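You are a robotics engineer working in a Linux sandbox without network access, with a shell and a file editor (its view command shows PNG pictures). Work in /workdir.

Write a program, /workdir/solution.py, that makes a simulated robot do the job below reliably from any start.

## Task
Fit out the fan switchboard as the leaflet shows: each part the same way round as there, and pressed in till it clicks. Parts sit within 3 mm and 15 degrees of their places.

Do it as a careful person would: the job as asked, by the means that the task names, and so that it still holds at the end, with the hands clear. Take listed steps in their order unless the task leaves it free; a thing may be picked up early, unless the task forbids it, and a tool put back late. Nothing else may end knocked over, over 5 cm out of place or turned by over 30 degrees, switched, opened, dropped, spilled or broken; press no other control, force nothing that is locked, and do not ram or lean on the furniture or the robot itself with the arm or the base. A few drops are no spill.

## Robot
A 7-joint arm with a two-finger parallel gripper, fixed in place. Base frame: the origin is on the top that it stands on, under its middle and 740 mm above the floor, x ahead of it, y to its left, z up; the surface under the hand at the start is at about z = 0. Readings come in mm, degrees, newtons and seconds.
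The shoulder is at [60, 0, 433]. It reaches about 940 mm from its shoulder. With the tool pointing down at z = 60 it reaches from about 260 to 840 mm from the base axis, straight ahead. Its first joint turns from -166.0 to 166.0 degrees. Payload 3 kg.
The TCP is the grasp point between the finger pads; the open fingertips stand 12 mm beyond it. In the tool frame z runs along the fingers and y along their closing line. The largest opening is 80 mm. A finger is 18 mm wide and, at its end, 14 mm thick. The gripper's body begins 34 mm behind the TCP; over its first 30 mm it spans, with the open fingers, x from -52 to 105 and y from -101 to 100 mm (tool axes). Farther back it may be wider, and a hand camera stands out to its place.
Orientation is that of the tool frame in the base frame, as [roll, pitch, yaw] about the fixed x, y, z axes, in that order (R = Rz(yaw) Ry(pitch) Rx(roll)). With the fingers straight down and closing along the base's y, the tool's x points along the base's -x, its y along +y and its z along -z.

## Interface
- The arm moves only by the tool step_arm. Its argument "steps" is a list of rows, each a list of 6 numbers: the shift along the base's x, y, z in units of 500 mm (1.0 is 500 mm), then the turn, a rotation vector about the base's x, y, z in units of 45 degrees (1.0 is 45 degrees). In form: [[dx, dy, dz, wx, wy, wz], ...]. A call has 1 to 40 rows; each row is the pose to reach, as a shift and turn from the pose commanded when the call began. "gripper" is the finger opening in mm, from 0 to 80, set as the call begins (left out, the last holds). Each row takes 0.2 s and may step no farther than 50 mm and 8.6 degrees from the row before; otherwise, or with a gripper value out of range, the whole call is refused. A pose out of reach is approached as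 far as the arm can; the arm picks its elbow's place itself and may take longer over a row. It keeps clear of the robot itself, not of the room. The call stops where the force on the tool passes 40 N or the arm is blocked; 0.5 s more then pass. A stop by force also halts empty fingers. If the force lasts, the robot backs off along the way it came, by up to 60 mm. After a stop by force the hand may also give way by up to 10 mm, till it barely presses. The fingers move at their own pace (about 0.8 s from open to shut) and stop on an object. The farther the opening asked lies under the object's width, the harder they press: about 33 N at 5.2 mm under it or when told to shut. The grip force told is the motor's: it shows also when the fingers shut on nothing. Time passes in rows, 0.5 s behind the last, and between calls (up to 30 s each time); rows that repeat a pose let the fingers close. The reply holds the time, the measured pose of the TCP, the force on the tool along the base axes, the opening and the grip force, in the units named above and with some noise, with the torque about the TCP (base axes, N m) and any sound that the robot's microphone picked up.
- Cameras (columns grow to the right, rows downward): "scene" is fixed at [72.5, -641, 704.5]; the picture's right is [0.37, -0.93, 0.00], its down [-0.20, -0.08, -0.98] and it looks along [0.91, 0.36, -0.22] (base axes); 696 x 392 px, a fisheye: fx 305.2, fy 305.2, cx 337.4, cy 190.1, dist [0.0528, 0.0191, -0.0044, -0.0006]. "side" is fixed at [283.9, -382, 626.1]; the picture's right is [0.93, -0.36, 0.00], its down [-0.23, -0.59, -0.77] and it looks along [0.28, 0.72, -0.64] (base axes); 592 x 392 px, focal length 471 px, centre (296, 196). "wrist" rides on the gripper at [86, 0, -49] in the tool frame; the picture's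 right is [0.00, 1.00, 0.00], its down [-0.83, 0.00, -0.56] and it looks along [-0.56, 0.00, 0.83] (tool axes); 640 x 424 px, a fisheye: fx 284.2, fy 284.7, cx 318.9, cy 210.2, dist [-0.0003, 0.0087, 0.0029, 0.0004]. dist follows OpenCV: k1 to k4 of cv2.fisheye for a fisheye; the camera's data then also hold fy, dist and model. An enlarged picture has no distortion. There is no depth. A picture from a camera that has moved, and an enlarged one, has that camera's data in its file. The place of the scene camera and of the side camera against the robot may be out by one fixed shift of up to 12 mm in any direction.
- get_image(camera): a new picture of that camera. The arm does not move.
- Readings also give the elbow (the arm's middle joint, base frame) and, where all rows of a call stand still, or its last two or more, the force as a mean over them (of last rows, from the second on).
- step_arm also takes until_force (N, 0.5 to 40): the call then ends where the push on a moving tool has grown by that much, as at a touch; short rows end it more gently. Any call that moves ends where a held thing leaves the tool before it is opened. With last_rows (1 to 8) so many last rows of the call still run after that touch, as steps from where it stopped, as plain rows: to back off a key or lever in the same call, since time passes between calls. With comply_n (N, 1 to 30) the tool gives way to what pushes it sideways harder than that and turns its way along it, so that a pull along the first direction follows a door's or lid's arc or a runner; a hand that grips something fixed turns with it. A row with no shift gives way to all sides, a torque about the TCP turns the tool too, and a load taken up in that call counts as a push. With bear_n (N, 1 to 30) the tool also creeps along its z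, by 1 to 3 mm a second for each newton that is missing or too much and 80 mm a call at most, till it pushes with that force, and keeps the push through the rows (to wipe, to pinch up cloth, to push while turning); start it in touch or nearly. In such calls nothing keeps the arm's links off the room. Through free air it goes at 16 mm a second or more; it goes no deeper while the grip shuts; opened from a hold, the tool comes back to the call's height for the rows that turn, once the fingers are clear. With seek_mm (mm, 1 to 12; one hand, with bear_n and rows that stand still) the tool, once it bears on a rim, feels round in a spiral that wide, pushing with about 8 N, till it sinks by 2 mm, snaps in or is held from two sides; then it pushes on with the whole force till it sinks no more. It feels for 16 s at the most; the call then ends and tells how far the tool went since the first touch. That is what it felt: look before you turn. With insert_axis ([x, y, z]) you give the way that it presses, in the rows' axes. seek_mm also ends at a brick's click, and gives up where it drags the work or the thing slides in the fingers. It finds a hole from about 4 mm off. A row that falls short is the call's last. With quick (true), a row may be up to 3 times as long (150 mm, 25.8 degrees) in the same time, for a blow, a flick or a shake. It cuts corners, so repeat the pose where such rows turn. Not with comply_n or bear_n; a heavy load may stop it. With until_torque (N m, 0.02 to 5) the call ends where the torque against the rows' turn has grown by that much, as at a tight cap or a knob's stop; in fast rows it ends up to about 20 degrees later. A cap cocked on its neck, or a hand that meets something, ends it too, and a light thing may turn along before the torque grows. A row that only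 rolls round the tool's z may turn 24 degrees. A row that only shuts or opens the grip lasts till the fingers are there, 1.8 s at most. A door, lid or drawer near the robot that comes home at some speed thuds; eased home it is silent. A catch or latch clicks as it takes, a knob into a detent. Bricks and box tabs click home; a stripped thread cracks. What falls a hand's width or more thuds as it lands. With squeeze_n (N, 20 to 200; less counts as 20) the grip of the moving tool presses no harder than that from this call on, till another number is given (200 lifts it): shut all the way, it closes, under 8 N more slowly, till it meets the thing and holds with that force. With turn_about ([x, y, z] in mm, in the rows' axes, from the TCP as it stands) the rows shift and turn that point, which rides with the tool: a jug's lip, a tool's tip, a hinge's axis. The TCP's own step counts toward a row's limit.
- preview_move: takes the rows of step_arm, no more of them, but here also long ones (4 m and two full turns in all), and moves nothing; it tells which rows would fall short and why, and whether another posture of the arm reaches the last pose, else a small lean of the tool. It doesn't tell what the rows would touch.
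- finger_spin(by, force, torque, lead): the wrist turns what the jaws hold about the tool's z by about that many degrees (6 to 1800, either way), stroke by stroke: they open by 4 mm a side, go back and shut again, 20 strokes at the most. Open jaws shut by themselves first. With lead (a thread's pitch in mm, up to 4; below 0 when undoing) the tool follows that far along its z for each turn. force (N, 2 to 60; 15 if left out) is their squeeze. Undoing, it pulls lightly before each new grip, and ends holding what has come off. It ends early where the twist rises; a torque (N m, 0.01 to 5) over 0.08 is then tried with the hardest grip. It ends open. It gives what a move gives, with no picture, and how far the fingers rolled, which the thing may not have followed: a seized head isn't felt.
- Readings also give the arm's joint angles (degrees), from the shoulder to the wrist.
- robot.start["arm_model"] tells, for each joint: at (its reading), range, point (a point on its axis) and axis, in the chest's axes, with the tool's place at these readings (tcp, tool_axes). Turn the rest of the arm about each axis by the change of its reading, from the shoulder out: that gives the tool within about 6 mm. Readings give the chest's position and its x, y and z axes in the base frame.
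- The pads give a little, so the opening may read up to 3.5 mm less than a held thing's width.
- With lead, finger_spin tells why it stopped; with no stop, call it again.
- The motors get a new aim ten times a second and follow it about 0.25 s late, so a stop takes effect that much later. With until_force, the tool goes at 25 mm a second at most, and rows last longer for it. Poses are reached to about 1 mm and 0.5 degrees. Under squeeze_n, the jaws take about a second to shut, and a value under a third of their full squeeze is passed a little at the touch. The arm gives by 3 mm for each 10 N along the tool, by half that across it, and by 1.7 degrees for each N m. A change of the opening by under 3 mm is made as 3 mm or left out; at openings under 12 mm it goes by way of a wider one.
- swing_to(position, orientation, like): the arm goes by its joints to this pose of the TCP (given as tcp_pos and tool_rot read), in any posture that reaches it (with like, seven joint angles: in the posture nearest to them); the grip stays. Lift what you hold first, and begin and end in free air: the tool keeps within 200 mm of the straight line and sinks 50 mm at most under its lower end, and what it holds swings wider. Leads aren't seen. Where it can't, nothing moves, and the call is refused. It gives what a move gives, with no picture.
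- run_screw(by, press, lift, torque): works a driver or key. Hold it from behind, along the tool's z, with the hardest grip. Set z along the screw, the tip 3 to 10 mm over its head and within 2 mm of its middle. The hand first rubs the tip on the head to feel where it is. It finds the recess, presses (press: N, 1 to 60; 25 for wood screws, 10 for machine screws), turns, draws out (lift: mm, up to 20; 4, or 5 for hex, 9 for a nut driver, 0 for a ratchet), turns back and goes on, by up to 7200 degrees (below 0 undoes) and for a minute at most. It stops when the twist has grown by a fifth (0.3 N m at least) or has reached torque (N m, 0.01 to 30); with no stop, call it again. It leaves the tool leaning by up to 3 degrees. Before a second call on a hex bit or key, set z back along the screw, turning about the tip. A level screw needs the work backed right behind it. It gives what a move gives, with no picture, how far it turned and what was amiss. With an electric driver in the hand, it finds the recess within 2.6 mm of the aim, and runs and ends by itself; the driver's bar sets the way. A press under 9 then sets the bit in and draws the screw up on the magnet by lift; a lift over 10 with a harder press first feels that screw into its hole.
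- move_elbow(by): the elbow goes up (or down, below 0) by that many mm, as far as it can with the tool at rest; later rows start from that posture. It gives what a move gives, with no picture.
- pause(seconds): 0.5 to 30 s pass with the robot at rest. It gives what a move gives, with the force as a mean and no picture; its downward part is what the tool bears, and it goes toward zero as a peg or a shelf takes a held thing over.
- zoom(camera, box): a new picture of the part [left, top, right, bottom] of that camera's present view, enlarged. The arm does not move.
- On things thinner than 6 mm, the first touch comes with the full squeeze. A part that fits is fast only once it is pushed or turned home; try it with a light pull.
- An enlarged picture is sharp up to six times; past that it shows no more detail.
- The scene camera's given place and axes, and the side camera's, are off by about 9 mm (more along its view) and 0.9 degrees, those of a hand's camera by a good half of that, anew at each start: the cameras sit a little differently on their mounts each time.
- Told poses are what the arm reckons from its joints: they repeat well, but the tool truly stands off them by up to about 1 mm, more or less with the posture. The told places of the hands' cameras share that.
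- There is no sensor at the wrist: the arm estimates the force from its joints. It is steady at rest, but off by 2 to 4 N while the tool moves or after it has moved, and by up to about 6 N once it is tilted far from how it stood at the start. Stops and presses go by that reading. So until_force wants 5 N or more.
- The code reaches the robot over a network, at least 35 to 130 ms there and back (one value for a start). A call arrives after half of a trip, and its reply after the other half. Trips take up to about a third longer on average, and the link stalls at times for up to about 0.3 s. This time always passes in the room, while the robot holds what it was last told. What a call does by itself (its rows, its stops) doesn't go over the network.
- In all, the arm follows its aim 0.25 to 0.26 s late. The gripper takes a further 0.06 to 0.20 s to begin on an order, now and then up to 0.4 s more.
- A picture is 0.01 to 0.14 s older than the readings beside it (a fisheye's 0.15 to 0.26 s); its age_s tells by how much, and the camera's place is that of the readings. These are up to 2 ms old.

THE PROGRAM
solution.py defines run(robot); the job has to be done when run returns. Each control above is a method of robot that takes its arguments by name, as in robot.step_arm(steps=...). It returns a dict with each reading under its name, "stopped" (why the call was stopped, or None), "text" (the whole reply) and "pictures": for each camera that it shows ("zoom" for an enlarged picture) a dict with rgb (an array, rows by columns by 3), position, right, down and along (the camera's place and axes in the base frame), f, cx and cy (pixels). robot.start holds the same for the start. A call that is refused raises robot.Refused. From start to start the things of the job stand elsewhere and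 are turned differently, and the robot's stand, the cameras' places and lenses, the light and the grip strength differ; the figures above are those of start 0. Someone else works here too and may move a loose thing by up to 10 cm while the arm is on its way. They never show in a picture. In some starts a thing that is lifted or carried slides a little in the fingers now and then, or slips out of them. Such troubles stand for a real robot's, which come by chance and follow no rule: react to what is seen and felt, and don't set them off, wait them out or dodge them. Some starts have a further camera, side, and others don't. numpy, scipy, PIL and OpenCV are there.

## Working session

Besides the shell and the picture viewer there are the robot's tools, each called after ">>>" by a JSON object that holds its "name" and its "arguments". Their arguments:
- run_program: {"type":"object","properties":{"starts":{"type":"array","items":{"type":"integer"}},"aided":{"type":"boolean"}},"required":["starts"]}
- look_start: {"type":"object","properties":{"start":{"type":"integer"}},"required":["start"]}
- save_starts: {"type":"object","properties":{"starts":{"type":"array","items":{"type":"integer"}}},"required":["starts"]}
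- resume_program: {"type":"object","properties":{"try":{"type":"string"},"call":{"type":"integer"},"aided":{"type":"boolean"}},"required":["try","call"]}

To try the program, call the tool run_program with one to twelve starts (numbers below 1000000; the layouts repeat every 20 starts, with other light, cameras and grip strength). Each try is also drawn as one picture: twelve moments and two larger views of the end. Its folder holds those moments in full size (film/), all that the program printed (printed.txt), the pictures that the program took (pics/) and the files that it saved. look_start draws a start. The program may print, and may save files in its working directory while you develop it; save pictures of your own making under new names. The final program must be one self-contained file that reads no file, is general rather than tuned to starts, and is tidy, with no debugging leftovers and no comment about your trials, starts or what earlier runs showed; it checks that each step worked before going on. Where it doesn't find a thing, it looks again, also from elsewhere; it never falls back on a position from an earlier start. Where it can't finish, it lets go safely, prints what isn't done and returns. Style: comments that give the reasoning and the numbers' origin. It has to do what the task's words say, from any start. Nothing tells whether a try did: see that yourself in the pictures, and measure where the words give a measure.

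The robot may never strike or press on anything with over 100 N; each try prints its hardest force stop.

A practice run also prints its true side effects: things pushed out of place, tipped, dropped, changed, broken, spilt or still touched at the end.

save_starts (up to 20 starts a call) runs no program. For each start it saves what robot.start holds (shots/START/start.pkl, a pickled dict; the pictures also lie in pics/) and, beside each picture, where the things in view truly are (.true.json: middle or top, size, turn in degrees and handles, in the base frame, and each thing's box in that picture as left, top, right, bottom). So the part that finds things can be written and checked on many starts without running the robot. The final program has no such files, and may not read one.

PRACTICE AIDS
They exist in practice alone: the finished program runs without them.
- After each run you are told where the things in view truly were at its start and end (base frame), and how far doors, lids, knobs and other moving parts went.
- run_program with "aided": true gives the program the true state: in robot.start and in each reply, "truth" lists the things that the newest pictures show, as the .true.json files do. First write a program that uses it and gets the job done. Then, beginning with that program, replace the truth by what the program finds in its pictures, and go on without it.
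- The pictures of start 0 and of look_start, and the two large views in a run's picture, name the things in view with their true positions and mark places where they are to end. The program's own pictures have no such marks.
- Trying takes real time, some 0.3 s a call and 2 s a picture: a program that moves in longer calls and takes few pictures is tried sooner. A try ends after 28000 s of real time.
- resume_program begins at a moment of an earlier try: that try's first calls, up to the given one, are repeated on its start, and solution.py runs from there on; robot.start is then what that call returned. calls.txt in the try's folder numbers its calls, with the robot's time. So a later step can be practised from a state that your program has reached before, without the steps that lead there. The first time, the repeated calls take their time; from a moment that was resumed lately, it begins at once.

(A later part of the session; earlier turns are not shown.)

```bash
cd /workdir; cat src/s6_plan.py; cat rp.py
```

```text
# ---------------------------------------------------------------- planning a hold

PLAY, TIGHT_PLAY = 14, 8  # how much wider than the part the fingers open
TIP_CLEARANCE = 3         # of the fingertips over the table
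FINGER_CORNERS = hand_solids(0)[0].corners * (1, 0, 1)


class Hold:
    """A way to take a piece: the tool's pose, the width between the pads, and how awkward it is."""

    def __init__(self, piece, tool, width, cost):
        self.tool, self.width, self.cost = tool, width, cost
        self.opening = min(width + PLAY, FULL_OPENING)
        self.held = inverse(tool) @ piece.pose  # the part in the tool's frame
        # Taken across its corners, a part swivels till a flat side lies on each pad.
        self.swivelled = np.ptp(piece.corners @ heading(bearing(tool[:3, 1]) + np.arange(-45, 46, 3)).T, axis=0).min()


class Move:
    """Taking a piece with a hold and bringing it to `goal`: its seat, or a spot on the table."""

    def __init__(self, purpose, hold, goal, cost):
        self.purpose, self.hold, self.goal, self.cost = purpose, hold, goal, cost


def hold_on(piece, corners, closing, tilt, next_floor=None):
    """Close along this level direction, leaning by `tilt` about it, on the outermost of these points of the part.

    The hand is drawn back till its fingertips clear the lowest of them, and also `next_floor`: the
    plane (downward normal, height), in the part's frame, on which the part is to be put.
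    """
    line = heading(closing)
    along = corners @ line
    middle = (corners[along > along.max() - 1.5].mean(0) + corners[along < along.min() + 1.5].mean(0)) / 2
    middle += line * ((along.max() + along.min()) / 2 - middle @ line)
    tool = pose(middle, (closing - 90) * Z) @ STRAIGHT_DOWN @ pose(turn=tilt * Y) @ pose(-PAD_MIDDLE * Z)
    floors = [(Z, corners[:, 2].min())]
    if next_floor:
        up = piece.pose[:3, :3] @ -next_floor[0]
        floors.append((up, up @ piece.pose[:3, 3] + next_floor[1]))
    for up, level in floors:
        tool = pose(up * max(0, level + TIP_CLEARANCE - (apply(tool, FINGER_CORNERS) @ up).min())) @ tool
    return tool, np.ptp(along)


class Planner:
    """Chooses the next move for one piece among the things as they stand now."""

    def __init__(self, bench, piece, avoid=None):
        self.bench, self.piece = bench, piece
        self.rate = Space(bench, piece).rate
        self.spots = bench.free_spots(piece, avoid)

    def holds(self, piece, closings, tilts, next_floor=None, points=None):
        """The feasible holds, the best first. `closings` pairs each closing direction with a cost."""
        points = piece.corners if points is None else points
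        holds = [Hold(piece, *hold_on(piece, points, closing, tilt, next_floor), cost + (tilt / 60) ** 2)
                 for closing, cost in closings for tilt in tilts]
        holds = [hold for hold in holds if hold.width + TIGHT_PLAY < FULL_OPENING]
        if not holds:
            return []
        tools = np.array([hold.tool for hold in holds])
        roomy = self.rate(tools, [hold.opening for hold in holds])
        narrow = self.rate(tools, [hold.width + TIGHT_PLAY for hold in holds]) + 1.5
        for hold, with_play, without in zip(holds, roomy, narrow):
            if without < with_play:
                hold.opening = hold.width + TIGHT_PLAY
            hold.cost += min(with_play, without)
        return sorted((hold for hold in holds if np.isfinite(hold.cost)), key=lambda hold: hold.cost)

    def best_goals(self, purpose, hold, goals, costs):
        """Moves that bring the hold to each goal that the hand can get at, the best first."""
        tools = np.reshape(goals, (-1, 4, 4)) @ inverse(hold.held)
        costs = hold.cost + costs + self.rate(tools, hold.width + TIGHT_PLAY + 2) if goals else []
        return [Move(purpose, hold, goals[k], costs[k]) for k in np.argsort(costs) if np.isfinite(costs[k])]

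    def table_goals(self, down, step=30):
        goals = [(self.piece.kind.resting(down, spot, bearing(spot - SHOULDER) + yaw), cost)
                 for spot, cost in self.spots for yaw in range(0, 360, step)]
        return [goal for goal, _ in goals], np.array([cost for _, cost in goals])

    def fittings(self, piece, seat):
        """From above onto an upright part, and straight down into the seat."""
        if not piece.upright:
            return []
        kind, ahead = piece.kind, bearing(piece.pose[:3, 1])
        closings = ([(ahead + turn, 0) for turn in range(0, 360, 30)] if kind.round else
                    [(ahead, 0), (ahead + 180, 0), (ahead + 90, 2), (ahead - 90, 2)])
        goals = [seat @ pose(turn=turn * Z) for turn in ([0] if kind.marks else kind.turns[::10 if kind.round else 1])]
        # The camera sees the seat best, and the wrist is easiest, with little roll.
        return [move for hold in self.holds(piece, closings, [0], (-Z, kind.grip - TIP_CLEARANCE))
                for move in self.best_goals('fit', hold, goals, np.array(
                    [abs(polar(goal @ inverse(hold.held))[5]) / 300 for goal in goals]))[:1]]

    def turning_holds(self, piece):
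        """Holds that can tip the part a quarter turn toward upright, each with the way it then rests.

        The hand leans one way to take the part and the other way to put it down. It can lean about
        50 degrees with the camera on top and 35 with the camera below, just enough for that.
        """
        kind, axes = piece.kind, piece.pose[:3, :3]
        if piece.upright or piece.perched:
            return []
        down = -axes[2]
        # Let go with a lean, the part drops into its new position by itself: on its foot it
        # topples back only past 20 degrees, and on a side or an end only past 35.
        if down[2] < 0.5:
            rests, leans = [-Z], (0, 4, 8)
        elif kind.round:
            rests, leans = [heading(way) for way in (0, 90, 180, 270)], (0, 4, 8)
        else:
            rests, leans = [rest * (s, s, 1) for rest in kind.downs[1:3] for s in (1, -1)], (0, 7, 14, 21)
        found = []
        for rest in rests:
            hinge = bearing(axes @ np.cross(down, rest))
            tilts = [tilt for tilt in np.arange(-55, 56, 2.5) if abs(tilt) > norm(tipping(down, rest)) - 65]
            for hold in self.holds(piece, [(hinge, 0), (hinge + 180, 0)], tilts, (rest, -(kind.corners @ rest).max())):
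                options = []
                for lean in leans:
                    released = pose(turn=lean * unit(tipping(rest, down)))[:3, :3] @ rest
                    tool = kind.resting(released, np.zeros(3), 0) @ inverse(hold.held)
                    spare = min(apply(T, BODY_SKIN)[:, 2].min() for T in (tool, hold.tool))
                    if spare > 4.5 and apply(tool, FINGER_CORNERS)[:, 2].min() > 1:
                        tilt = norm(tipping(tool[:3, 2], -Z))
                        cost = 1.3 * lean / leans[-1] + (12 - spare).clip(0) / 5 + (tilt / 60) ** 2
                        options.append((cost, lean, released))
                if options:
                    cost, _, released = min(options)
                    hold.cost += cost
                    found.append((hold, released))
        return sorted(found, key=lambda entry: entry[0].cost)

    def turnings(self):
        return [move for hold, down in self.turning_holds(self.piece)[:8]
                for move in self.best_goals('turn', hold, *self.table_goals(down))[:6]]

    def shifting_holds(self):
        """Any hold will do, even a slanting one across the part's corners where the arm barely reaches."""
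        piece = self.piece
        level = [(bearing(axis), cost) for axis, cost in zip(piece.pose[:3, :3].T, (0.3, 0, 1.2)) if abs(axis[2]) < 0.3]
        square = [(way + half, cost) for way, cost in level for half in HALF_TURNS]
        if piece.kind.round and abs(piece.pose[2, 2]) > 0.9:
            square = [(way, 0) for way in range(0, 360, 20)]
        slanting = [(way + off, cost + 1.5 + abs(off) / 15) for way, cost in square[:4]
                    for off in (-45, -30, -20, -10, 10, 20, 30)]
        holds = self.holds(piece, square, range(-50, 51, 5))
        if not holds or holds[0].cost > 2.5:
            holds = sorted(holds + self.holds(piece, slanting, range(-45, 46, 3)), key=lambda hold: hold.cost)
        return holds

    def lifting_holds(self):
        """Holds on as much of a perched part as the fingers can get at, best where its sides face the pads."""
        piece, holds = self.piece, []
        ways = np.arange(0, 360, 7.5)
        local = abs(heading(ways) @ piece.pose[:3, :3])
        facing = np.maximum(norm(local[:, :2]), local[:, 2]) if piece.kind.round else (local * (1, 1, 0.97)).max(1)
        costs = np.degrees(np.arccos(facing.clip(0, 1))) / 12
        points = apply(piece.pose, skin(piece.kind.solids, 3))
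        bottom, top = points[:, 2].min(), points[:, 2].max()
        for level in np.arange(bottom, top - 7, 3):
            closings = [(way, cost + 25 / (top - level)) for way, cost in zip(ways, costs) if cost < costs.min() + 2]
            holds += self.holds(piece, closings, (-20, 0, 20), points=points[points[:, 2] >= level])
        for hold in holds:
            hold.swivelled = min(hold.width, np.ptp(piece.kind.solids[0].corners, axis=0).min())
        return sorted(holds, key=lambda hold: hold.cost)

    def shifts(self, seat=None):
        """Carry the part, lying as it does, to a spot where the next move is easy."""
        piece = self.piece
        holds = self.lifting_holds() if piece.perched else self.shifting_holds()
        goals, costs = self.table_goals(-piece.pose[2, :3])
        moves = sorted((move for hold in holds[:4] for move in self.best_goals('shift', hold, goals, costs)[:10]),
                       key=lambda move: move.cost)
        if seat is None:
            return moves
        outlook = {}
        for move in moves:
            if id(move.goal) not in outlook:
                there = Piece(piece.kind, piece.kind.settled(move.goal))
                following = self.fittings(there, seat) + [hold for hold, _ in self.turning_holds(there)]
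                outlook[id(move.goal)] = min([option.cost for option in following] + [6])
            move.cost += 1.5 + 2 * piece.shifts + outlook[id(move.goal)]
        return moves

    def moves(self, seat):
        """All moves that bring the piece nearer to its seat, the best first."""
        moves = self.fittings(self.piece, seat) + self.turnings()
        if min([move.cost for move in moves] + [np.inf]) > (2.5 if self.piece.upright else 5):
            moves += self.shifts(seat)
        return sorted(moves, key=lambda move: move.cost)


"""Replay helpers."""
import pickle,cv2,numpy as np,glob
import m
from m import *
def calls(d):
    if not d.startswith('runs'): d=glob.glob(f'runs/{d}')[0]
    out=[]
    with open(d+'/calls.pkl','rb') as f:
        while True:
            try: out.append(pickle.load(f))
            except (EOFError,pickle.UnpicklingError): break
    return out
def decoded(r):
    r=dict(r); r['pictures']={k:dict(p,rgb=cv2.imdecode(p['rgb'],1)) for k,p in r['pictures'].items()}; return r
def toolof(r): return frame(r['tcp_pos'],Rotation.from_euler('xyz',r['tool_rot'],degrees=True).as_matrix())
def views(d,mount=np.eye(4),only=None):
    V={}; C=calls(d); cam=inverse(toolof(C[0][2]))@camera_pose(C[0][2]['pictures']['wrist'])
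    for n,(name,kw,r) in enumerate(C):
        if isinstance(r,str): continue
        if 'tcp_pos' in r: last=r
        if name in('zoom','get_image') and (only is None or n in only):
            p=list(decoded(r)['pictures'].values())[0]; p['position']=apply(toolof(last),cam[:3,3]); V[n]=View(p,toolof(last),last['width'],mount)
    return V
class End(BaseException): pass
class Replay:
    class Refused(Exception): pass
    def __init__(s,d,stop=10**9): s.c=calls(d); s.n=0; s.start=decoded(s.c[0][2]); s.stop=stop
    def __getattr__(s,name):
        def call(**kw):
            s.n+=1
            if s.n>=len(s.c) or s.n>s.stop: raise End()
            nm,k,r=s.c[s.n]
            if nm!=name: print('DIVERGED at',s.n,nm,name); raise End()
            if isinstance(r,str): raise s.Refused(r)
            return decoded(r)
        return call
def draw(v,items,gain=1.3):
    im=(255*(v.picture['rgb'][:,:,::-1]/255.)**(1/gain)).astype(np.uint8).copy()
    for solids,T,*bl in items:
        P,N=v.outline(solids,T,bl[0] if bl else ())
        if len(P)<2: continue
        fine=max(.35,1.2*v.pixel_size(P.mean(0))); ok=abs(nearest_edges(v,P,N,2*fine))<fine
        for u,o in zip(v.pixels(P),ok): cv2.circle(im,(int(u[0]*16),int(u[1]*16)),20,(0,255,255) if o else (0,0,255),-1,cv2.LINE_AA,4)
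    return im
def tile(ims,n,out='v/a.png',s=1):
    ims=[cv2.resize(i,(640,640)) if i.shape[:2]!=ims[0].shape[:2] else i for i in ims]
    ims=[cv2.copyMakeBorder(i,0,640-i.shape[0],0,640-i.shape[1],0) for i in ims]
    while len(ims)%n: ims.append(np.zeros_like(ims[0]))
    M=np.vstack([np.hstack(ims[i:i+n]) for i in range(0,len(ims),n)])
    cv2.imwrite(out,cv2.resize(M,None,fx=s,fy=s,interpolation=cv2.INTER_AREA))
np.set_printoptions(suppress=True,precision=2,linewidth=170)
NAMES={'white switch module':SWITCH,'red indicator module':INDICATOR,'ivory fuse holder':HOLDER,'green fuse carrier':CARRIER,'cream fan regulator':REGULATOR,'grey dimmer module':DIMMER,'white socket module':SOCKET,'black dimmer knob':BLACK_KNOB,'blue regulator knob':BLUE_KNOB}
def true_poses(s):
    """(kind,[candidate poses]) of the start layout"""
    import tr
    out=[]
    for t in tr.truth(s%20):
        if t['name'] in NAMES:
            k=NAMES[t['name']]; h=k.corners[:,2].max(); c=[]
            for f in ((0,180) if t['tilt'] else (0,)):
                for g in ((0,180) if t['tilt'] and k is SWITCH else (0,)):
                    c.append(pose(t['centre'],(t['yaw']+f)*Z)@pose(turn=t['tilt']*Y)@pose((0,0,-h/2),g*Z))
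            out.append((k,c))
    return out
import zlib
def state(d,n):
    f=[f for f in sorted(glob.glob(f'runs/{d}/ck_*')) if int(f[-6:-2])<=n][-1]
    S=pickle.loads(zlib.decompress(open(f,'rb').read()))
    def P(e):
        p=Piece(KINDS[e[0]],None); p.__dict__.update(e[1]); return p
    b=Bench(); b.furnish(S['board'],S['leaflet']); b.bare,b.clutter=S["bare"],S["clutter"].astype(np.float32)
    b.loose=[P(e) for e in S['loose']]; b.fitted={s:P(e) for s,e in S['fitted'].items()}
    return b,S['mount']
def dd(a,b):
    D=inverse(a)@b; return f'{D[:3,3]} {turn_of(D)}'

def some_views(d,ns,mount):
    V={}
    with open(glob.glob(f'runs/{d}')[0]+'/calls.pkl','rb') as f:
        for n in range(max(ns)+1):
            name,kw,r=pickle.load(f)
            if isinstance(r,str): continue
            if n==0: cam=inverse(toolof(r))@camera_pose(r['pictures']['wrist'])
            if 'tcp_pos' in r: last=r
            if n in ns and r.get('pictures'):
                p=list(decoded(r)['pictures'].values())[0]; p['position']=apply(toolof(last),cam[:3,3]); V[n]=View(p,toolof(last),last['width'],mount)
    return V
```

```bash
cd /workdir; cat src/s5_bench.py
```

```text
# ---------------------------------------------------------------- the bench

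def skin(solids, spacing):
    """Points that cover the solids' surfaces, corners included."""
    points = []
    for face in (face for solid in solids for face in solid.faces):
        for a, b in zip(face[1:], face[2:]):
            count = int(2 * max(norm(a - face[0]), norm(b - face[0])) / spacing) + 1
            shares = np.array([(i, j) for i in range(count + 1) for j in range(count + 1 - i)]) / count
            points.append(face[0] + shares @ np.array([a - face[0], b - face[0]]))
    points = np.vstack(points)
    thinned = np.unique(np.floor(points / spacing), axis=0, return_index=True)[1]
    return np.vstack([points[thinned]] + [solid.corners for solid in solids])


FINGER_SKIN = skin(hand_solids(0)[1:2], 6)
BODY_SKIN = np.vstack([skin(HAND_BODY[:3], 10), skin(HAND_BODY[3:], 25)])
LINK_SKIN = 65 * unit([p for p in itertools.product((-1, 0, 1), (-1, 0, 1), (-1, 0)) if any(p)])
# The elbow's housing stands out by 120 mm, and it drifts aside by up to 50 in a short turn, 120 in a long one.
ELBOW_SKIN, ELBOW_SWEEP = (radius * heading(np.arange(0, 360, 30)) for radius in (170, 240))

HOVER = 45  # height over a hold from which the camera checks the part
WALL_HEIGHT = 2000
MAP_CELL, MAP_COUNT = 2, 1100
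MAP_GRID = level_grid(np.zeros(3), MAP_COUNT, MAP_CELL).astype(np.float32)


def cells(points):
    index = (points[..., :2] / MAP_CELL + MAP_COUNT // 2 + 0.5).astype(int).clip(0, MAP_COUNT - 1)
    return index[..., 1], index[..., 0]


def stamp(relief, points):
    """Raise the relief under the points' hull to their top."""
    rows, columns = cells(points)
    window = relief[rows.min():rows.max() + 1, columns.min():columns.max() + 1]
    hull = cv2.convexHull(np.c_[columns - columns.min(), rows - rows.min()].astype(np.int32))
    np.maximum(window, cv2.fillConvexPoly(np.zeros_like(window), hull, float(points[:, 2].max())), out=window)


def widened(relief, margin):
    size = 2 * round(margin / MAP_CELL) + 1
    return cv2.dilate(relief, cv2.getStructuringElement(cv2.MORPH_ELLIPSE, (size, size)))


def headroom(relief, points):
    return (points[..., 2] - relief[cells(points)]).min(-1)


def hand_room(relief, tools, openings):
    """The least height of the hand over the relief at each pose, less a margin of 3 for its body."""
    finger = FINGER_SKIN + np.reshape(openings, (-1, 1, 1)) / 2 * Y
    fingers = np.concatenate([finger, finger * (1, -1, 1)], 1)
    return np.minimum(headroom(relief, apply(tools, fingers)), headroom(relief, apply(tools, BODY_SKIN)) - 3)


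def link_room(relief, links):
    points = (links[:, :, None] + LINK_SKIN).reshape(len(links), -1, 3)
    return np.minimum(headroom(relief, points), headroom(relief, links[:, -1:] + ELBOW_SKIN)) - 10


class Space:
    """Where the hand and the arm fit among the things on the bench, but for the piece that is handled."""

    def __init__(self, bench, without=None):
        self.bench, relief = bench, bench.relief(without)
        # Things stand within 2 mm of where they were seen, and a moving arm strays by up to 10.
        self.near, self.wide = widened(relief, 2), widened(relief, 11)

    def cramped(self, links):
        """For each posture: whether a long turn could swing the elbow against a wall."""
        return headroom(self.wide, links[:, -1:] + ELBOW_SWEEP) < 0

    def rate(self, tools, openings):
        """The cost of working at each pose: its strain and more where it is tight; inf where it cannot be done."""
        openings, cost = np.broadcast_to(openings, len(tools)), np.full(len(tools), np.inf)
        fits = hand_room(self.near, tools, openings) > 1
        if fits.any():
            tools, openings = tools[fits], openings[fits]
            _, strain, links = postures(tools)
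            # The hand comes from above and leaves that way.
            strain = np.maximum(strain, postures(raised(tools, HOVER))[1])
            strain += hand_room(self.wide, tools, openings) < 1
            strain += 1.5 * ((link_room(self.wide, links) < 0) | self.cramped(links))
            for T in self.bench.mishaps:
                strain += 2 * ((norm(tools[:, :3, 3] - T[:3, 3]) < 20) & (norm(turn_of(tools @ inverse(T))) < 14))
            cost[fits] = np.where(link_room(self.near, links) > 0, strain, np.inf)
        return cost

    def route_cost(self, tools, opening, load):
        """A route keeps a wide margin all along, but where it leads out of or into a tight place."""
        _, strain, links = postures(tools)

        def free(relief, clearance):
            room = np.minimum(hand_room(relief, tools, opening), link_room(relief, links) + clearance)
            if load is not None:
                room = np.minimum(room, headroom(relief, apply(tools, load)))
            return (room > clearance) & np.isfinite(strain)

        roomy = free(self.wide, 12)
        if roomy.all():
            return strain.max()
        fits, inner = free(self.near, 1), np.flatnonzero(roomy)
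        if not fits[fits.argmax():].all() or (len(inner) and not roomy[inner[0]:inner[-1]].all()):
            return np.inf
        return strain[fits].max() + 6 * (~roomy).sum() + 20 * (~fits).sum()

    def routes(self, start, goal, opening, load=None):
        """The two best free ways from start to a point above the goal: straight up, then across.

        `load` holds points of a carried part in the tool's frame. As any careful person would,
        the arm carries it low, and where it would do no harm if it fell.
        """
        a, b = polar(start), polar(goal)
        arc = np.radians(max(a[1], b[1]))  # mm for each degree of bearing
        length, turn = norm((b - a)[:3] * (arc, 1, 1)), abs(b - a)[[0, 3, 4, 5]].sum()
        options = []
        for aside, outward in itertools.product([0] if load is None else [0, 90, -90, 180, -180], [0, 90, -90, 180]):
            bulge = np.hypot(aside, outward)
            shares = np.linspace(0, 1, int(max((length + bulge) / 30, turn / 8)) + 2)[:, None]
            way = a + (b - a) * shares + np.sin(np.pi * shares) * (aside / arc, outward, 0, 0, 0, 0)
            risk = 0 if load is None else self.bench.drop_risk(SHOULDER + heading(way[:, 0]) * way[:, 1:2])
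            options += [(risk + bulge / 200 + lift / 60, min(a[2], b[2]) + lift, way)
                        for lift in (0, 15, 30, 45, 60, 80, 120, 170, 230, 300)]
        found = [(90, None)] * 2
        for cost, height, way in sorted(options, key=lambda option: option[0]):
            if cost < found[1][0]:
                tools = np.array([from_polar((*row[:2], max(row[2], height), *row[3:])) for row in way])
                found = sorted([*found, (cost + self.route_cost(tools, opening, load), tools)], key=lambda way: way[0])
        return [tools for _, tools in found[:2] if tools is not None]


class Piece:
    """One part, and where it was last seen or put."""

    def __init__(self, kind, T):
        self.kind, self.pose = kind, T
        self.shifts = 0  # how often it was moved only to get a better hold of it
        self.setbacks = 0

    @property
    def corners(self):
        return apply(self.pose, self.kind.corners)

    @property
    def middle(self):
        return apply(self.pose, self.kind.middle)

    @property
    def upright(self):
        return self.pose[2, 2] > 0.97

    @property
    def perched(self):
        """Whether it rests on anything but the table alone."""
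        return norm(apply(self.kind.settled(self.pose), self.kind.corners) - self.corners).max() > 4

    def covers(self, other):
        """Whether the other's middle lies in this piece or within 5 of it; the thinnest part would keep 8 away."""
        local = np.append(apply(inverse(self.pose), other.middle), 1)
        return any((solid.planes @ local).max() - solid.fillet < 5 for solid in self.kind.solids)


class Bench:
    """What is known of the table and of the things on it."""

    def __init__(self):
        self.board = self.leaflet = None
        self.loose, self.fitted = [], {}
        self.mishaps = []  # tool poses that could not be reached, or at which something went wrong
        self.bare = np.zeros((MAP_COUNT, MAP_COUNT), bool)
        self.clutter = np.zeros(self.bare.shape, np.float32)
        # Till the leaflet is found, anything may be as tall as that.
        self.fixed = np.full(self.bare.shape, LEAFLET_HEIGHT, np.float32)

    def wall_in(self, board):
        """Beyond the job's share of the bench stand the walls, behind and to the left."""
        self.board = board
        x, y, _ = np.moveaxis((MAP_GRID - board[:3, 3]) @ board[:3, :3], -1, 0)
        self.fixed[(y > 390) | (x < -590)] = WALL_HEIGHT

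    def furnish(self, board, leaflet):
        self.leaflet = leaflet
        x, y, _ = np.moveaxis((MAP_GRID - leaflet[:3, 3]) @ leaflet[:3, :3], -1, 0)
        # The margins cover the error of the leaflet's measured pose.
        wedge = ((y + 6) * LEAFLET_SLOPE).clip(0, LEAFLET_HEIGHT + 5) * (abs(x) < LEAFLET_WIDTH / 2 + 12)
        # To the right stands another job with a leaflet of its own.
        x, y, _ = np.moveaxis((MAP_GRID - board[:3, 3]) @ board[:3, :3], -1, 0)
        neighbour = np.maximum(120 * (x > 560), (LEAFLET_SLOPE * (y - 160)).clip(0, LEAFLET_HEIGHT) * (x > 470))
        self.fixed = np.maximum(wedge, neighbour).astype(np.float32)
        self.wall_in(board)
        for solid, T in self.furniture():
            if solid is not LEAFLET:
                stamp(self.fixed, apply(T, solid.corners))

    def furniture(self):
        return ([(solid, self.board) for solid in (BOX, *CLEATS)] + [(LEAFLET, self.leaflet)]
                + [(solid, np.eye(4)) for solid in STAND])

    def pieces(self, without=None):
        return [piece for piece in (*self.loose, *self.fitted.values()) if piece is not without]

    def add(self, piece):
        """Two things cannot share a place: the newer look counts, unless it took a larger part's shadow for a knob."""
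        rivals = [other for other in self.loose if piece.covers(other) or other.covers(piece)]
        if all(other.kind.radius < piece.kind.radius + 8 for other in rivals):
            self.loose = [other for other in self.loose if other not in rivals] + [piece]

    def forget(self, piece):
        self.loose = [other for other in self.loose if other is not piece]

    def wanted(self):
        return Counter(kind for step, (kind, _, _) in enumerate(STEPS) if step not in self.fitted)

    def lost(self):
        return self.wanted() - Counter(piece.kind for piece in self.loose)

    def doubtful(self):
        """The pieces of a kind that is listed too often: one was mistaken, or has been moved and listed twice."""
        surplus = Counter(piece.kind for piece in self.loose) - self.wanted()
        return [piece for piece in self.loose if piece.kind in surplus]

    def blockers(self, near, without=None):
        """The other parts that may hide something near this spot, each solid with its pose."""
        return [(solid, piece.pose) for piece in self.pieces(without) if norm(piece.middle - near) < 130
                for solid in piece.kind.solids]

    def relief(self, without=None):
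        """A map of heights."""
        relief = np.maximum(self.fixed, self.clutter)
        for piece in self.pieces(without):
            for solid in piece.kind.solids:
                stamp(relief, apply(piece.pose, solid.corners))
        return relief

    def drop_risk(self, way):
        """The cost of carrying a part over these points: 1 for each 100 mm over the furniture, and more
        near the wide holes, through which a narrow part would fall into the hollow board for good."""
        risk = 1.0 * (self.fixed[cells(way)] > 0)
        for step, (kind, place, _) in enumerate(STEPS):
            if kind in (REGULATOR, SOCKET) and step not in self.fitted:
                risk += 6 * (1 - norm((way - apply(self.board, np.array(place)))[:, :2]) / 80).clip(0)
        return norm(np.diff(way, axis=0)) @ risk[1:] / 100

    def fallen(self, view, kind, spot, reach, without=None):
        """The pose of a part of this kind that lies or leans near the spot; None if there is none."""
        scenery = [(piece.kind.solids + piece.kind.marks, piece.pose) for piece in self.pieces(without)]
        T = locate_fallen(view, kind, spot, reach, self.furniture() + self.blockers(spot, without), scenery)
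        # What seems to float in the air is one of the leaflet's drawings, seen beyond the board,
        # and what seems to lie under the stand is a bit of the robot.
        if (T is None or headroom(widened(self.relief(without), 8), apply(T, kind.corners)) > 18
                or headroom(self.fixed, apply(T, kind.middle[None])) < -BOARD_TOP):
            return None
        # One picture tells depth poorly, but nothing lies under the table.
        sight = view.eye - apply(T, kind.middle)
        T = pose(sight / sight[2] * max(0, -apply(T, kind.corners)[:, 2].min())) @ T
        return T if Piece(kind, T).perched else kind.settled(T)

    def seek_lost(self, view, spot, reach):
        """A lost part that lies or leans near the spot; None if there is none."""
        for kind in self.lost():
            T = self.fallen(view, kind, spot, reach)
            if T is not None:
                return Piece(kind, T)
        return None

    def scan(self, view, spot, thorough):
        """Bring the loose parts, the bare table and the clutter round the spot up to date.

        A thorough scan also seeks lost parts on the board, and leaning on other things.
        """
        furniture, doubtful = self.furniture(), self.doubtful()
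        for piece in self.loose:
            blockers = furniture + self.blockers(piece.middle, piece)
            if view.sees(piece.corners, blockers).mean() > 0.9 and piece.middle[2] < BOARD_TOP:
                gone, _ = Patch(view, piece.middle, 1.25, blockers).backdrop_shares(piece.kind.solids, piece.pose)
                if gone > 0.5 or (piece in doubtful and norm(piece.middle - spot) < 100):
                    self.forget(piece)

        grid = level_grid(spot * (1, 1, 0) + 8 * Z, 240, MAP_CELL)
        known = [(solid, piece.pose) for piece in self.pieces() for solid in piece.kind.solids[:2]]
        seen = view.sees(grid, furniture + known, 4)
        shades = view.shades(grid)
        table = seen & (misfit(shades, 'table') < 0.5)
        odd = ndimage.binary_opening(seen & ~table, np.ones((4, 4)))
        x, y, _ = np.moveaxis(apply(inverse(self.board), grid), -1, 0)
        todo = odd & (x > -560) & (x < 480) & (y > -365) & (y < 360)
        puzzles = [(apply(self.board, (BOARD_TOP + 18) * Z), 120)] if norm(spot - self.board[:3, 3]) < 220 else []
        while todo.any():
            thickness = ndimage.distance_transform_edt(np.pad(todo, 1))[1:-1, 1:-1] * MAP_CELL
            if thickness.max() < 6:
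                break
            seed = grid[np.unravel_index(thickness.argmax(), thickness.shape)] * (1, 1, 0)
            found = locate(view, self.wanted(), seed, 22, furniture + self.blockers(seed))
            if found:
                piece = Piece(*found)
                if thorough and piece.kind not in self.lost():
                    # All of that kind are accounted for, so this is likelier a lost part that looks like it.
                    piece = self.seek_lost(view, piece.middle, 15) or piece
                self.add(piece)
                todo &= view.sees(grid, [(solid, piece.pose) for solid in piece.kind.solids[:2]], 5)
            else:
                puzzles.append((seed + 20 * Z, 25))
            todo &= norm((grid - seed)[..., :2]) > (6 if found else thickness.max() + 12)
        for middle, reach in puzzles if thorough else ():
            piece = self.seek_lost(view, middle, reach)
            if piece:
                self.loose.append(piece)

        # What is not recognised counts as tall as the tallest part, but for the red scrap tray of 24 mm.
        red = ndimage.binary_dilation(misfit(shades, 'red', True) < 0.5, iterations=6)
        self.bare[cells(grid[table])], self.clutter[cells(grid[table])] = True, 0
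        self.bare[cells(grid[odd])], self.clutter[cells(grid[odd])] = False, np.where(red, 25, 46)[odd]
        # What the pictures showed of a known part is no clutter, and the table goes on under it.
        for piece in self.loose:
            around = level_grid(piece.middle, 60, MAP_CELL)
            around = around[norm(around - piece.middle) < piece.kind.radius + 22]
            self.bare[cells(around)], self.clutter[cells(around)] = True, 0

    def free_spots(self, piece, avoid=None, count=10):
        """Places on the table to put the piece down for a while, with a cost for each: roomy, near, easy to reach."""
        free = ndimage.binary_closing(self.bare[::4, ::4], iterations=2)
        free &= widened(self.relief(piece), 4)[::4, ::4] == 0
        room, points = ndimage.distance_transform_edt(free) * 4 * MAP_CELL, MAP_GRID[::4, ::4].astype(float)
        from_walls = ndimage.distance_transform_edt(self.fixed[::4, ::4] < WALL_HEIGHT) * 4 * MAP_CELL
        reach = norm((points - SHOULDER)[..., :2])
        cost = (((110 - room).clip(0) / 40) ** 2 + ((260 - from_walls).clip(0) / 80) ** 2
                + ((abs(reach - 510) - 60).clip(0) / 90) ** 2
                + norm(points - piece.middle) / 400 + norm(points - self.board[:3, 3]) / 600)
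        cost[room < piece.kind.radius + 25] = np.inf
        if avoid is not None:
            cost[norm(points - avoid) < 170] = np.inf
        spots = []
        while len(spots) < count and np.isfinite(cost.min()):
            best = np.unravel_index(cost.argmin(), cost.shape)
            spots.append((points[best], cost[best]))
            cost[norm(points - points[best]) < 60] = np.inf
        return spots
```

```bash
cd /workdir; cat src/s7_job.py
```

```text
# ---------------------------------------------------------------- the job

# Pictures of these spots, in the board's frame, cover the job's share of the bench.
SEARCH_SPOTS = np.array([(110, -170, 0), (330, -130, 0), (330, 120, 0), (110, 130, 0),
                         (-110, 130, 0), (-340, 130, 0), (-340, -140, 0), (-110, -170, 0)])
LOOKOUT = 400, 320  # reach and height that have the hand over the leaflet's top and the elbow over the base
PUSH = 30           # the most that the arm can bear down with; a push fit needs up to 25
MOVE_LIMIT = 8      # a part needs five moves at worst: two shifts, two quarter turns and the fitting
SETBACK_LIMIT = 8   # in one step, before it is given up


class Job:
    def __init__(self, robot):
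        self.arm, self.bench = Arm(robot), Bench()
        self.load = None  # the piece in the fingers, and its hold

    # ------------------------------------------------------------ getting about

    def travel(self, goal, then=(), **options):
        """Go to the goal by a free route, if the robot can also go on from there through `then`."""
        arm, bench = self.arm, self.bench
        piece, hold = self.load or (None, None)
        points = apply(hold.held, piece.kind.corners) if piece else None
        opening = max(arm.opening, options.get('gripper', 0))
        space = Space(bench, piece)
        # The pose counts as a mishap till it is reached, so that the next plan prefers another one.
        bench.mishaps.append([goal, *then][-1])
        for attempt in range(2):
            ways = space.routes(arm.tool, goal, opening, points)
            for way in ways[attempt:attempt + 1]:
                cramped = bench.board is None or space.cramped(postures(way)[2]).any()
                if arm.follow(way, goal, then, cramped, **options):
                    bench.mishaps.pop()
                    return True
        return False

    def face(self, spot, distance, side=None):
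        """Aim the camera at a spot from this distance; if a side is given, looking about that way.

        With the fingers straight down the camera looks 34 degrees off the vertical, clear of the lamps' glare.
        """
        space = Space(self.bench)
        sides = np.arange(0, 360, 15)
        tools = np.array([pose(turn=way * Z) @ STRAIGHT_DOWN for way in sides])
        aim = apply(self.arm.camera, distance * Z)
        tools[:, :3, 3] = spot - tools[:, :3, :3] @ aim
        sight = apply(tools, aim + np.linspace(0.25, 1, 20)[:, None] * (self.arm.camera[:3, 3] - aim))
        _, cost, links = postures(tools)
        cost += 5 * (headroom(space.wide, sight) < 0) + 1.5 * space.cramped(links)
        cost[(hand_room(space.wide, tools, FULL_OPENING) < 20) | (link_room(space.wide, links) < 0)] = np.inf
        if side is None:
            cost += [abs(polar(tool)[5] - polar(self.arm.tool)[5]) / 200 + abs(polar(tool)[5]) / 200 for tool in tools]
        else:
            cost += (wrap(sides - side) / 30) ** 2
        return any(self.travel(tools[k], gripper=FULL_OPENING) for k in np.argsort(cost)[:4] if np.isfinite(cost[k]))

    # ------------------------------------------------------------ finding things

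    def find_board(self):
        """Look round from above everything till the board is in view.

        The walls are not known yet, so the hand draws in and turns on the spot. If that fails,
        it moves on for the next attempt, but only toward what looked most like the board.
        """
        arm = self.arm
        arm.unhook()
        around = min(polar(arm.tool)[0], MAST_SIDE)
        likeliest = 0, around
        for roll in (0, -55, -110, 55, 110):
            if not self.travel(from_polar((around, *LOOKOUT, 0, 0, roll)), gripper=FULL_OPENING):
                continue
            for guess in board_guesses(arm.look()):
                view = arm.look(apply(guess, BOARD_TOP * Z), 180)
                board, support = fit_board(view, guess)
                # From afar, where a hole is only ten pixels wide, any clutter has edges in the right places.
                if support > 0.75 and norm(board[:3, 3] - view.eye) < 750:
                    return view, pose((*board[:2, 3], 0), bearing(board[:3, 0]) * Z)
                likeliest = max(likeliest, (support, bearing(guess[:3, 3] - SHOULDER)))
        self.travel(from_polar((around + np.clip(likeliest[1] - around, -25, 25), *LOOKOUT, 0, 0, 0)))
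        raise Setback('the board is nowhere to be seen')

    def survey(self):
        """Find the board and the leaflet, calibrate the camera and look the whole bench over."""
        arm = self.arm
        bench = self.bench = Bench()
        view, board = self.find_board()
        bench.wall_in(board)
        views, top = [view], apply(board, BOARD_TOP * Z)
        facing, leaflet = bearing(board[:3, 1]), None
        for side in (facing, facing + 40, facing - 40):
            if self.face(apply(board, 100 * Y), 500, side):
                views.append(arm.look(top, 170))
                board, arm.mount = calibrate(views, board, arm.mount)
                leaflet = find_leaflet(arm.look(), board)
                if leaflet is not None:
                    break
        if leaflet is None:
            raise Setback('the leaflet is nowhere to be seen')
        bench.furnish(board, leaflet)
        for side in (facing - 90, facing, facing + 90):
            if self.face(top, 230, side):
                views.append(arm.look(top, 150))
                board, arm.mount = calibrate(views, board, arm.mount)
        bench.furnish(board, leaflet)
        for spot in apply(board, SEARCH_SPOTS):
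            self.scan(spot, thorough=False)

    def scan(self, spot, side=None, thorough=True):
        spot = spot * (1, 1, 0)
        if self.face(spot, 380, side):
            self.bench.scan(self.arm.look(spot, 170), spot, thorough)

    def search(self, kind, near):
        """Scan from `near` outward, and from other sides, till no part of this kind is lost."""
        bench = self.bench
        spots = [near, bench.board[:3, 3], *apply(bench.board, SEARCH_SPOTS)]
        views = [(norm((spot - near)[:2]) / 120 + rank, spot, turn)
                 for spot in spots for rank, turn in enumerate((None, 70, -70, 180))]
        # Likeliest of all, it has been taken for a part of another kind.
        views += [(0.5, piece.middle, None) for piece in bench.doubtful()]
        for _, spot, turn in sorted(views, key=lambda view: view[0]):
            if kind in bench.lost():
                self.scan(spot, turn and bearing(spot - SHOULDER) + turn)

    def confirm(self, piece):
        """Look at the piece from close by and note what it is and how it lies. Tells whether its marks were read."""
        bench, expected = self.bench, piece.pose
        view = self.arm.look(piece.middle, 60)
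        blockers = bench.furniture() + bench.blockers(piece.middle, piece)
        T, support = settle(view, piece.kind, expected, blockers)
        found = None if piece.perched else locate(
            view, bench.wanted(), piece.middle * (1, 1, 0), 25, blockers, None if piece.setbacks else piece.kind)
        if not found and support < 0.85:
            fallen = bench.fallen(view, piece.kind, piece.middle, 25, piece)
            found = None if fallen is None else (piece.kind, fallen)
        # Its edges alone must do where it sticks in its seat, or where glare washes out its colours.
        if not found and support < 0.75:
            bench.forget(piece)
            raise Setback(f'the {piece.kind.name} is not where it was')
        kind, T = found or (piece.kind, T)
        if kind is not piece.kind:
            piece.kind, piece.pose = kind, T
            raise Setback(f'the part in view is the {kind.name}')
        piece.pose = kind.twin(T, expected)
        if kind.round:
            piece.pose = read_ends(view, kind, piece.pose)
        marked = read_marks(view, kind, piece.pose)
        if marked is not None:
            piece.pose = marked
        return marked is not None

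    # ------------------------------------------------------------ handling

    def approach(self, piece, plan):
        """Hover over the piece for the best move that `plan` offers, till a look confirms that move."""
        seen = read = False
        for _ in range(6):
            moves = plan()
            if not moves:
                break
            near = [move for move in moves if move.cost < moves[0].cost + 1 and self.hovers(move.hold)]
            if near and seen:
                if near[0].purpose == 'fit' and not read:
                    self.bench.mishaps.append(near[0].hold.tool)
                    raise Setback(f'the marks on the {piece.kind.name} cannot be read')
                return [move for move in moves if move.hold is near[0].hold]
            holds = list(dict.fromkeys(move.hold for move in moves))[:3]
            seen = any(self.travel(raised(hold.tool, HOVER), [hold.tool], gripper=hold.opening) for hold in holds)
            if seen:
                # If this look fails, the next one is to come from another side.
                self.bench.mishaps.append(raised(self.arm.tool, -HOVER))
                read = self.confirm(piece)
                self.bench.mishaps.pop()
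        return []

    def hovers(self, hold):
        shift, turn = difference(self.arm.tool, raised(hold.tool, HOVER))
        return norm(shift) < 15 and norm(turn) < 16

    def take(self, piece, hold):
        arm = self.arm
        self.bench.mishaps.append(hold.tool)
        arm.move([raised(hold.tool, HOVER)], gripper=hold.opening)
        if arm.feel(hold.tool) > 3:
            raise Setback('the fingers met something on the way down')
        arm.wait(gripper=0)
        # The fingers centre the part between them; along the pads it sits as the hand happened to stop.
        miss = inverse(arm.tool) @ hold.tool
        hold.held = pose(miss[:3, 3] * (1, 0, 1), turn_of(miss) * Y) @ hold.held
        hold.width = np.clip(arm.opening + 1, hold.swivelled, hold.width)
        self.load = piece, hold
        if not self.gripping():
            self.release(hold.opening)
            raise Setback(f'the fingers did not close on the {piece.kind.name} as planned')
        # Fingers that strive to shut could flick the part away if it slipped. Aimed 3.5 under its width they
        # still hold with 20. Under 12 they cannot be set so finely, and a perched part may need a hard pull.
        snug = min(arm.opening, hold.swivelled) - 3.5
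        if snug > 12 and not piece.perched:
            arm.wait(gripper=snug)
        arm.move([raised(arm.tool, 20)], step=10)
        self.check_grip()
        self.bench.mishaps.pop()

    def gripping(self):
        """The pads give, so the opening reads up to 3.5 under the part's width."""
        return self.arm.pinches and -7 < self.arm.opening - self.load[1].width < 2.5

    def check_grip(self):
        if not self.gripping():
            raise Slip(f'the {self.load[0].kind.name} is not in the fingers as planned')

    def carry(self, goals, height):
        """Bring the load to this height over the first of the goals that can be reached; gives that goal."""
        _, hold = self.load
        for goal in goals[:6]:
            tool = goal @ inverse(hold.held)
            if self.travel(raised(tool, height), [tool]):
                self.check_grip()
                return goal
        raise Setback('there is no way to carry the part on')

    def release(self, opening):
        arm = self.arm
        arm.wait(3, gripper=min(opening, FULL_OPENING))
        self.load = None
        arm.move([raised(arm.tool, HOVER)], step=15)

    def put_down(self, goals):
        piece, hold = self.load
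        goal = self.carry(goals, 35)
        left = self.arm.feel(raised(goal @ inverse(hold.held), 0.5))
        self.check_grip()
        # The part may have slid down between the pads, or righted itself there if it was perched.
        if left > (20 if piece.perched else 12):
            raise Setback('something is in the way on the table')
        # Once let go, it settles on the nearest of its flat sides.
        piece.pose = piece.kind.settled(goal)
        self.release(hold.width + TIGHT_PLAY + 2)

    def line_up(self, goal):
        """From one picture of the held part and the board: the tool's pose that would have the part home.

        Errors of the camera and the arm shift both alike, so they drop out.
        """
        arm, bench = self.arm, self.bench
        piece, hold = self.load
        kind = piece.kind
        view = arm.look(apply(arm.tool @ hold.held, kind.middle), 75)
        # Between the pads it can slide along them and turn about the closing line, but little else.
        # One picture tells depth poorly, so the hold as taken counts unless the edges speak against it.
        fits = [fit_edges(view, kind.solids, arm.tool @ hold.held, spread, arm.tool @ pose(PAD_MIDDLE * Z))
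                for spread in ((1, 1, 2.5, 0.7, 2, 0.7), (4, 1, 8, 1, 15, 1))]
        T, support = fits[0] if fits[0][1] > fits[1][1] - 0.08 else fits[1]
        if support < 0.55:
            raise Setback(f'the {kind.name} is not seen in the fingers')
        marked = read_marks(view, kind, T)
        hold.held = inverse(arm.tool) @ (T if marked is None else marked)
        home = self.seat_in(view, goal, [(solid, T) for solid in kind.solids]) @ inverse(hold.held)
        if norm(difference(arm.tool, home)[1]) > 15:
            raise Setback(f'the {kind.name} has turned in the fingers')
        return home

    def seat_in(self, view, seat, blockers):
        """Where this view has the seat, going by the board's rim, its empty holes and the parts already fitted."""
        bench = self.bench
        solids = BOARD_LINES + [solid.shifted(STEPS[step][1]) for step, piece in bench.fitted.items()
                                for solid in piece.kind.solids[0 if piece.kind.round else 1:]]
        # The board has a millimetre or two of play between its cleats.
        board, support = fit_edges(view, solids, bench.board, (3, 3, 1.5, 0.2, 0.2, 1),
                                   frame(seat[:3, 3], bench.board[:3, :3]), blockers)
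        return board @ inverse(bench.board) @ seat if support > 0.5 else seat

    def press_in(self, home):
        """Push the part down till it clicks. Tells whether it went in; if not, it is still held over the rim."""
        arm = self.arm
        piece, hold = self.load
        arm.clicked = False
        arm.feel(home)
        self.check_grip()
        if not arm.clicked:
            # The push needs the hardest grip. A small spiral finds the hole if the part has landed on its rim.
            arm.wait(gripper=0)
            arm.wait(10, bear_n=PUSH, seek_mm=3)
            arm.ease()
        for last_try in (False, True):
            height = arm.tool[2, 3] - home[2, 3]
            # The fingertips clear the seat by 2.5. If they have slid down onto it, the part may still stand proud.
            slid = height < -1.5
            if (arm.clicked and not slid) or height > piece.kind.depth - 2.5:
                break
            if slid or last_try:
                # Take it anew, higher up; that also frees a part that the fingers held askew.
                arm.wait(3, gripper=hold.width + TIGHT_PLAY)
                arm.move([raised(home, max(height, 0) + 3)])
                arm.wait(gripper=0)
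            arm.wait(10, bear_n=PUSH)
            arm.ease()
        return arm.clicked or arm.tool[2, 3] - home[2, 3] < 1

    def fit(self, goals, step):
        arm, bench = self.arm, self.bench
        piece, hold = self.load
        kind = piece.kind
        for _ in range(3):
            # 25 over its seat's rim the part clears everything that is already fitted.
            goal = self.carry(goals, kind.depth + 25)
            home = self.line_up(goal)
            arm.move([raised(home, kind.depth + 5)], step=10)
            if self.press_in(home):
                break
            arm.move([raised(home, kind.depth + 25)], step=10)
        else:
            raise Setback(f'the {kind.name} does not go in')
        piece.pose = goal
        self.release(hold.width + TIGHT_PLAY + 1)
        self.verify(piece, goal)
        bench.forget(piece)
        bench.fitted[step] = piece

    def verify(self, piece, goal):
        """See that the part, now let go, sits down on its seat and the right way round."""
        arm, bench, kind = self.arm, self.bench, piece.kind
        view = arm.look(piece.middle, 75)
        seat = self.seat_in(view, goal, [(solid, goal) for solid in kind.solids])
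        blockers = [(BOX, seat @ inverse(goal) @ bench.board)] + bench.blockers(piece.middle, piece)
        T, support = fit_edges(view, kind.solids, seat, (0.5, 0.5, 8, 1, 1, 1), seat, blockers)
        if support < 0.6:
            if not arm.clicked:
                bench.forget(piece)
                raise Setback(f'the {kind.name} is not seen in its seat')
            T = seat
        marked = read_marks(view, kind, T)
        T = T if marked is None else marked
        shift, turn = difference(seat, T)
        # The task allows 3 mm and 15 degrees; a part that has not clicked stands about 2 mm proud.
        if norm(shift) > (2.7 if arm.clicked else 1.4) or norm(turn) > 12:
            piece.pose = goal @ inverse(seat) @ T
            raise Setback(f'the {kind.name} does not sit right')

    def advance(self, piece, step):
        """Make one move for the piece: stand it up, shift it or fit it, or else clear a neighbour away."""
        bench = self.bench
        seat = bench.board @ pose(STEPS[step][1])
        moves = self.approach(piece, lambda: Planner(bench, piece).moves(seat))
        if not moves:
            piece, moves = self.approach_neighbour(piece)
        self.take(piece, moves[0].hold)
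        goals = [move.goal for move in moves]
        if moves[0].purpose == 'fit':
            self.fit(goals, step)
        else:
            self.put_down(goals)
            piece.shifts += moves[0].purpose == 'shift'

    def approach_neighbour(self, piece):
        """The nearest loose part within the hand's span of this one that can be shifted, and the moves for that."""
        bench = self.bench
        for other in sorted(bench.loose, key=lambda other: norm(other.middle - piece.middle))[1:]:
            if norm(other.middle - piece.middle) < 140:
                moves = self.approach(other, lambda: Planner(bench, other, piece.middle).shifts())
                if moves:
                    return other, moves
        # The second time, it is likelier that it was seen wrongly: it is to be found anew.
        if piece.setbacks:
            bench.forget(piece)
            self.scan(piece.middle)
        raise Setback(f'the {piece.kind.name} cannot be got at')

    def recover(self):
        """After a setback: put down what is still held, free the fingers and rise."""
        arm, bench = self.arm, self.bench
        arm.wait(4)
        arm.ease()
        if self.load:
            piece, hold = self.load
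            if arm.pinches:
                try:
                    arm.move([raised(arm.tool, 25)], step=10)
                    planner = Planner(bench, piece)
                    moves = planner.best_goals('shift', hold, *planner.table_goals(-piece.pose[2, :3]))
                    return self.put_down([move.goal for move in moves[:5]] + [piece.pose])
                except Setback:
                    arm.feel(raised(arm.tool, -arm.tool[2, 3]))
                    arm.wait(3, gripper=min(arm.opening + PLAY, FULL_OPENING))
            bench.forget(piece)
            self.load = None
        arm.step(between(arm.tool, raised(arm.tool, HOVER), 15))

    def next_piece(self, kind):
        """One that has fallen on the board must go first; else the least troublesome and the furthest along."""
        return min((piece for piece in self.bench.loose if piece.kind is kind), default=None, key=lambda piece: (
            not piece.perched, piece.setbacks, not piece.upright, piece.shifts == 0, norm(piece.middle - SHOULDER)))

    def complete(self, step):
        """Work on one step till its part is fitted, looking again after each setback."""
        kind, near, piece, setbacks = STEPS[step][0], self.bench.board[:3, 3], None, 0
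        while setbacks < SETBACK_LIMIT:
            try:
                if setbacks:
                    self.recover()
                    self.scan(near)
                self.search(kind, near)
                for _ in range(MOVE_LIMIT):
                    piece = self.next_piece(kind)
                    if piece is None:
                        print(f'Step {step + 1}: no {kind.name} is to be seen.')
                        return
                    self.advance(piece, step)
                    piece.setbacks = 0
                    if step in self.bench.fitted:
                        return
                raise Setback(f'the {kind.name} gets no nearer to its seat')
            except Setback as trouble:
                print(f'Step {step + 1}: {trouble}.')
                near = self.arm.tool[:3, 3]
                # Slips come by chance, so they are less of a reason to give up.
                setbacks += 0.25 if isinstance(trouble, Slip) else 1
                if piece:
                    piece.setbacks += 1
        self.retire()

    def assemble(self):
        """The leaflet's steps in their order, then once more those that were given up while the bench was fuller."""
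        for step, (_, _, base) in 2 * list(enumerate(STEPS)):
            if step not in self.bench.fitted and (base is None or base in self.bench.fitted):
                self.complete(step)

    def retire(self):
        """Let go of whatever is still held and take the hand well clear."""
        with contextlib.suppress(Setback):
            if self.load:
                self.recover()
            self.travel(from_polar((polar(self.arm.tool)[0], *LOOKOUT, 0, 0, 0)), gripper=FULL_OPENING)


def run(robot):
    job = Job(robot)
    try:
        for _ in range(3):
            try:
                job.survey()
            except Setback as trouble:
                print(f'Survey: {trouble}.')
            else:
                job.assemble()
                break
    finally:
        job.retire()
        left = [kind.name for step, (kind, _, _) in enumerate(STEPS) if step not in job.bench.fitted]
        print(f'Not fitted: {", ".join(left)}.' if left else 'All parts are fitted.')
```

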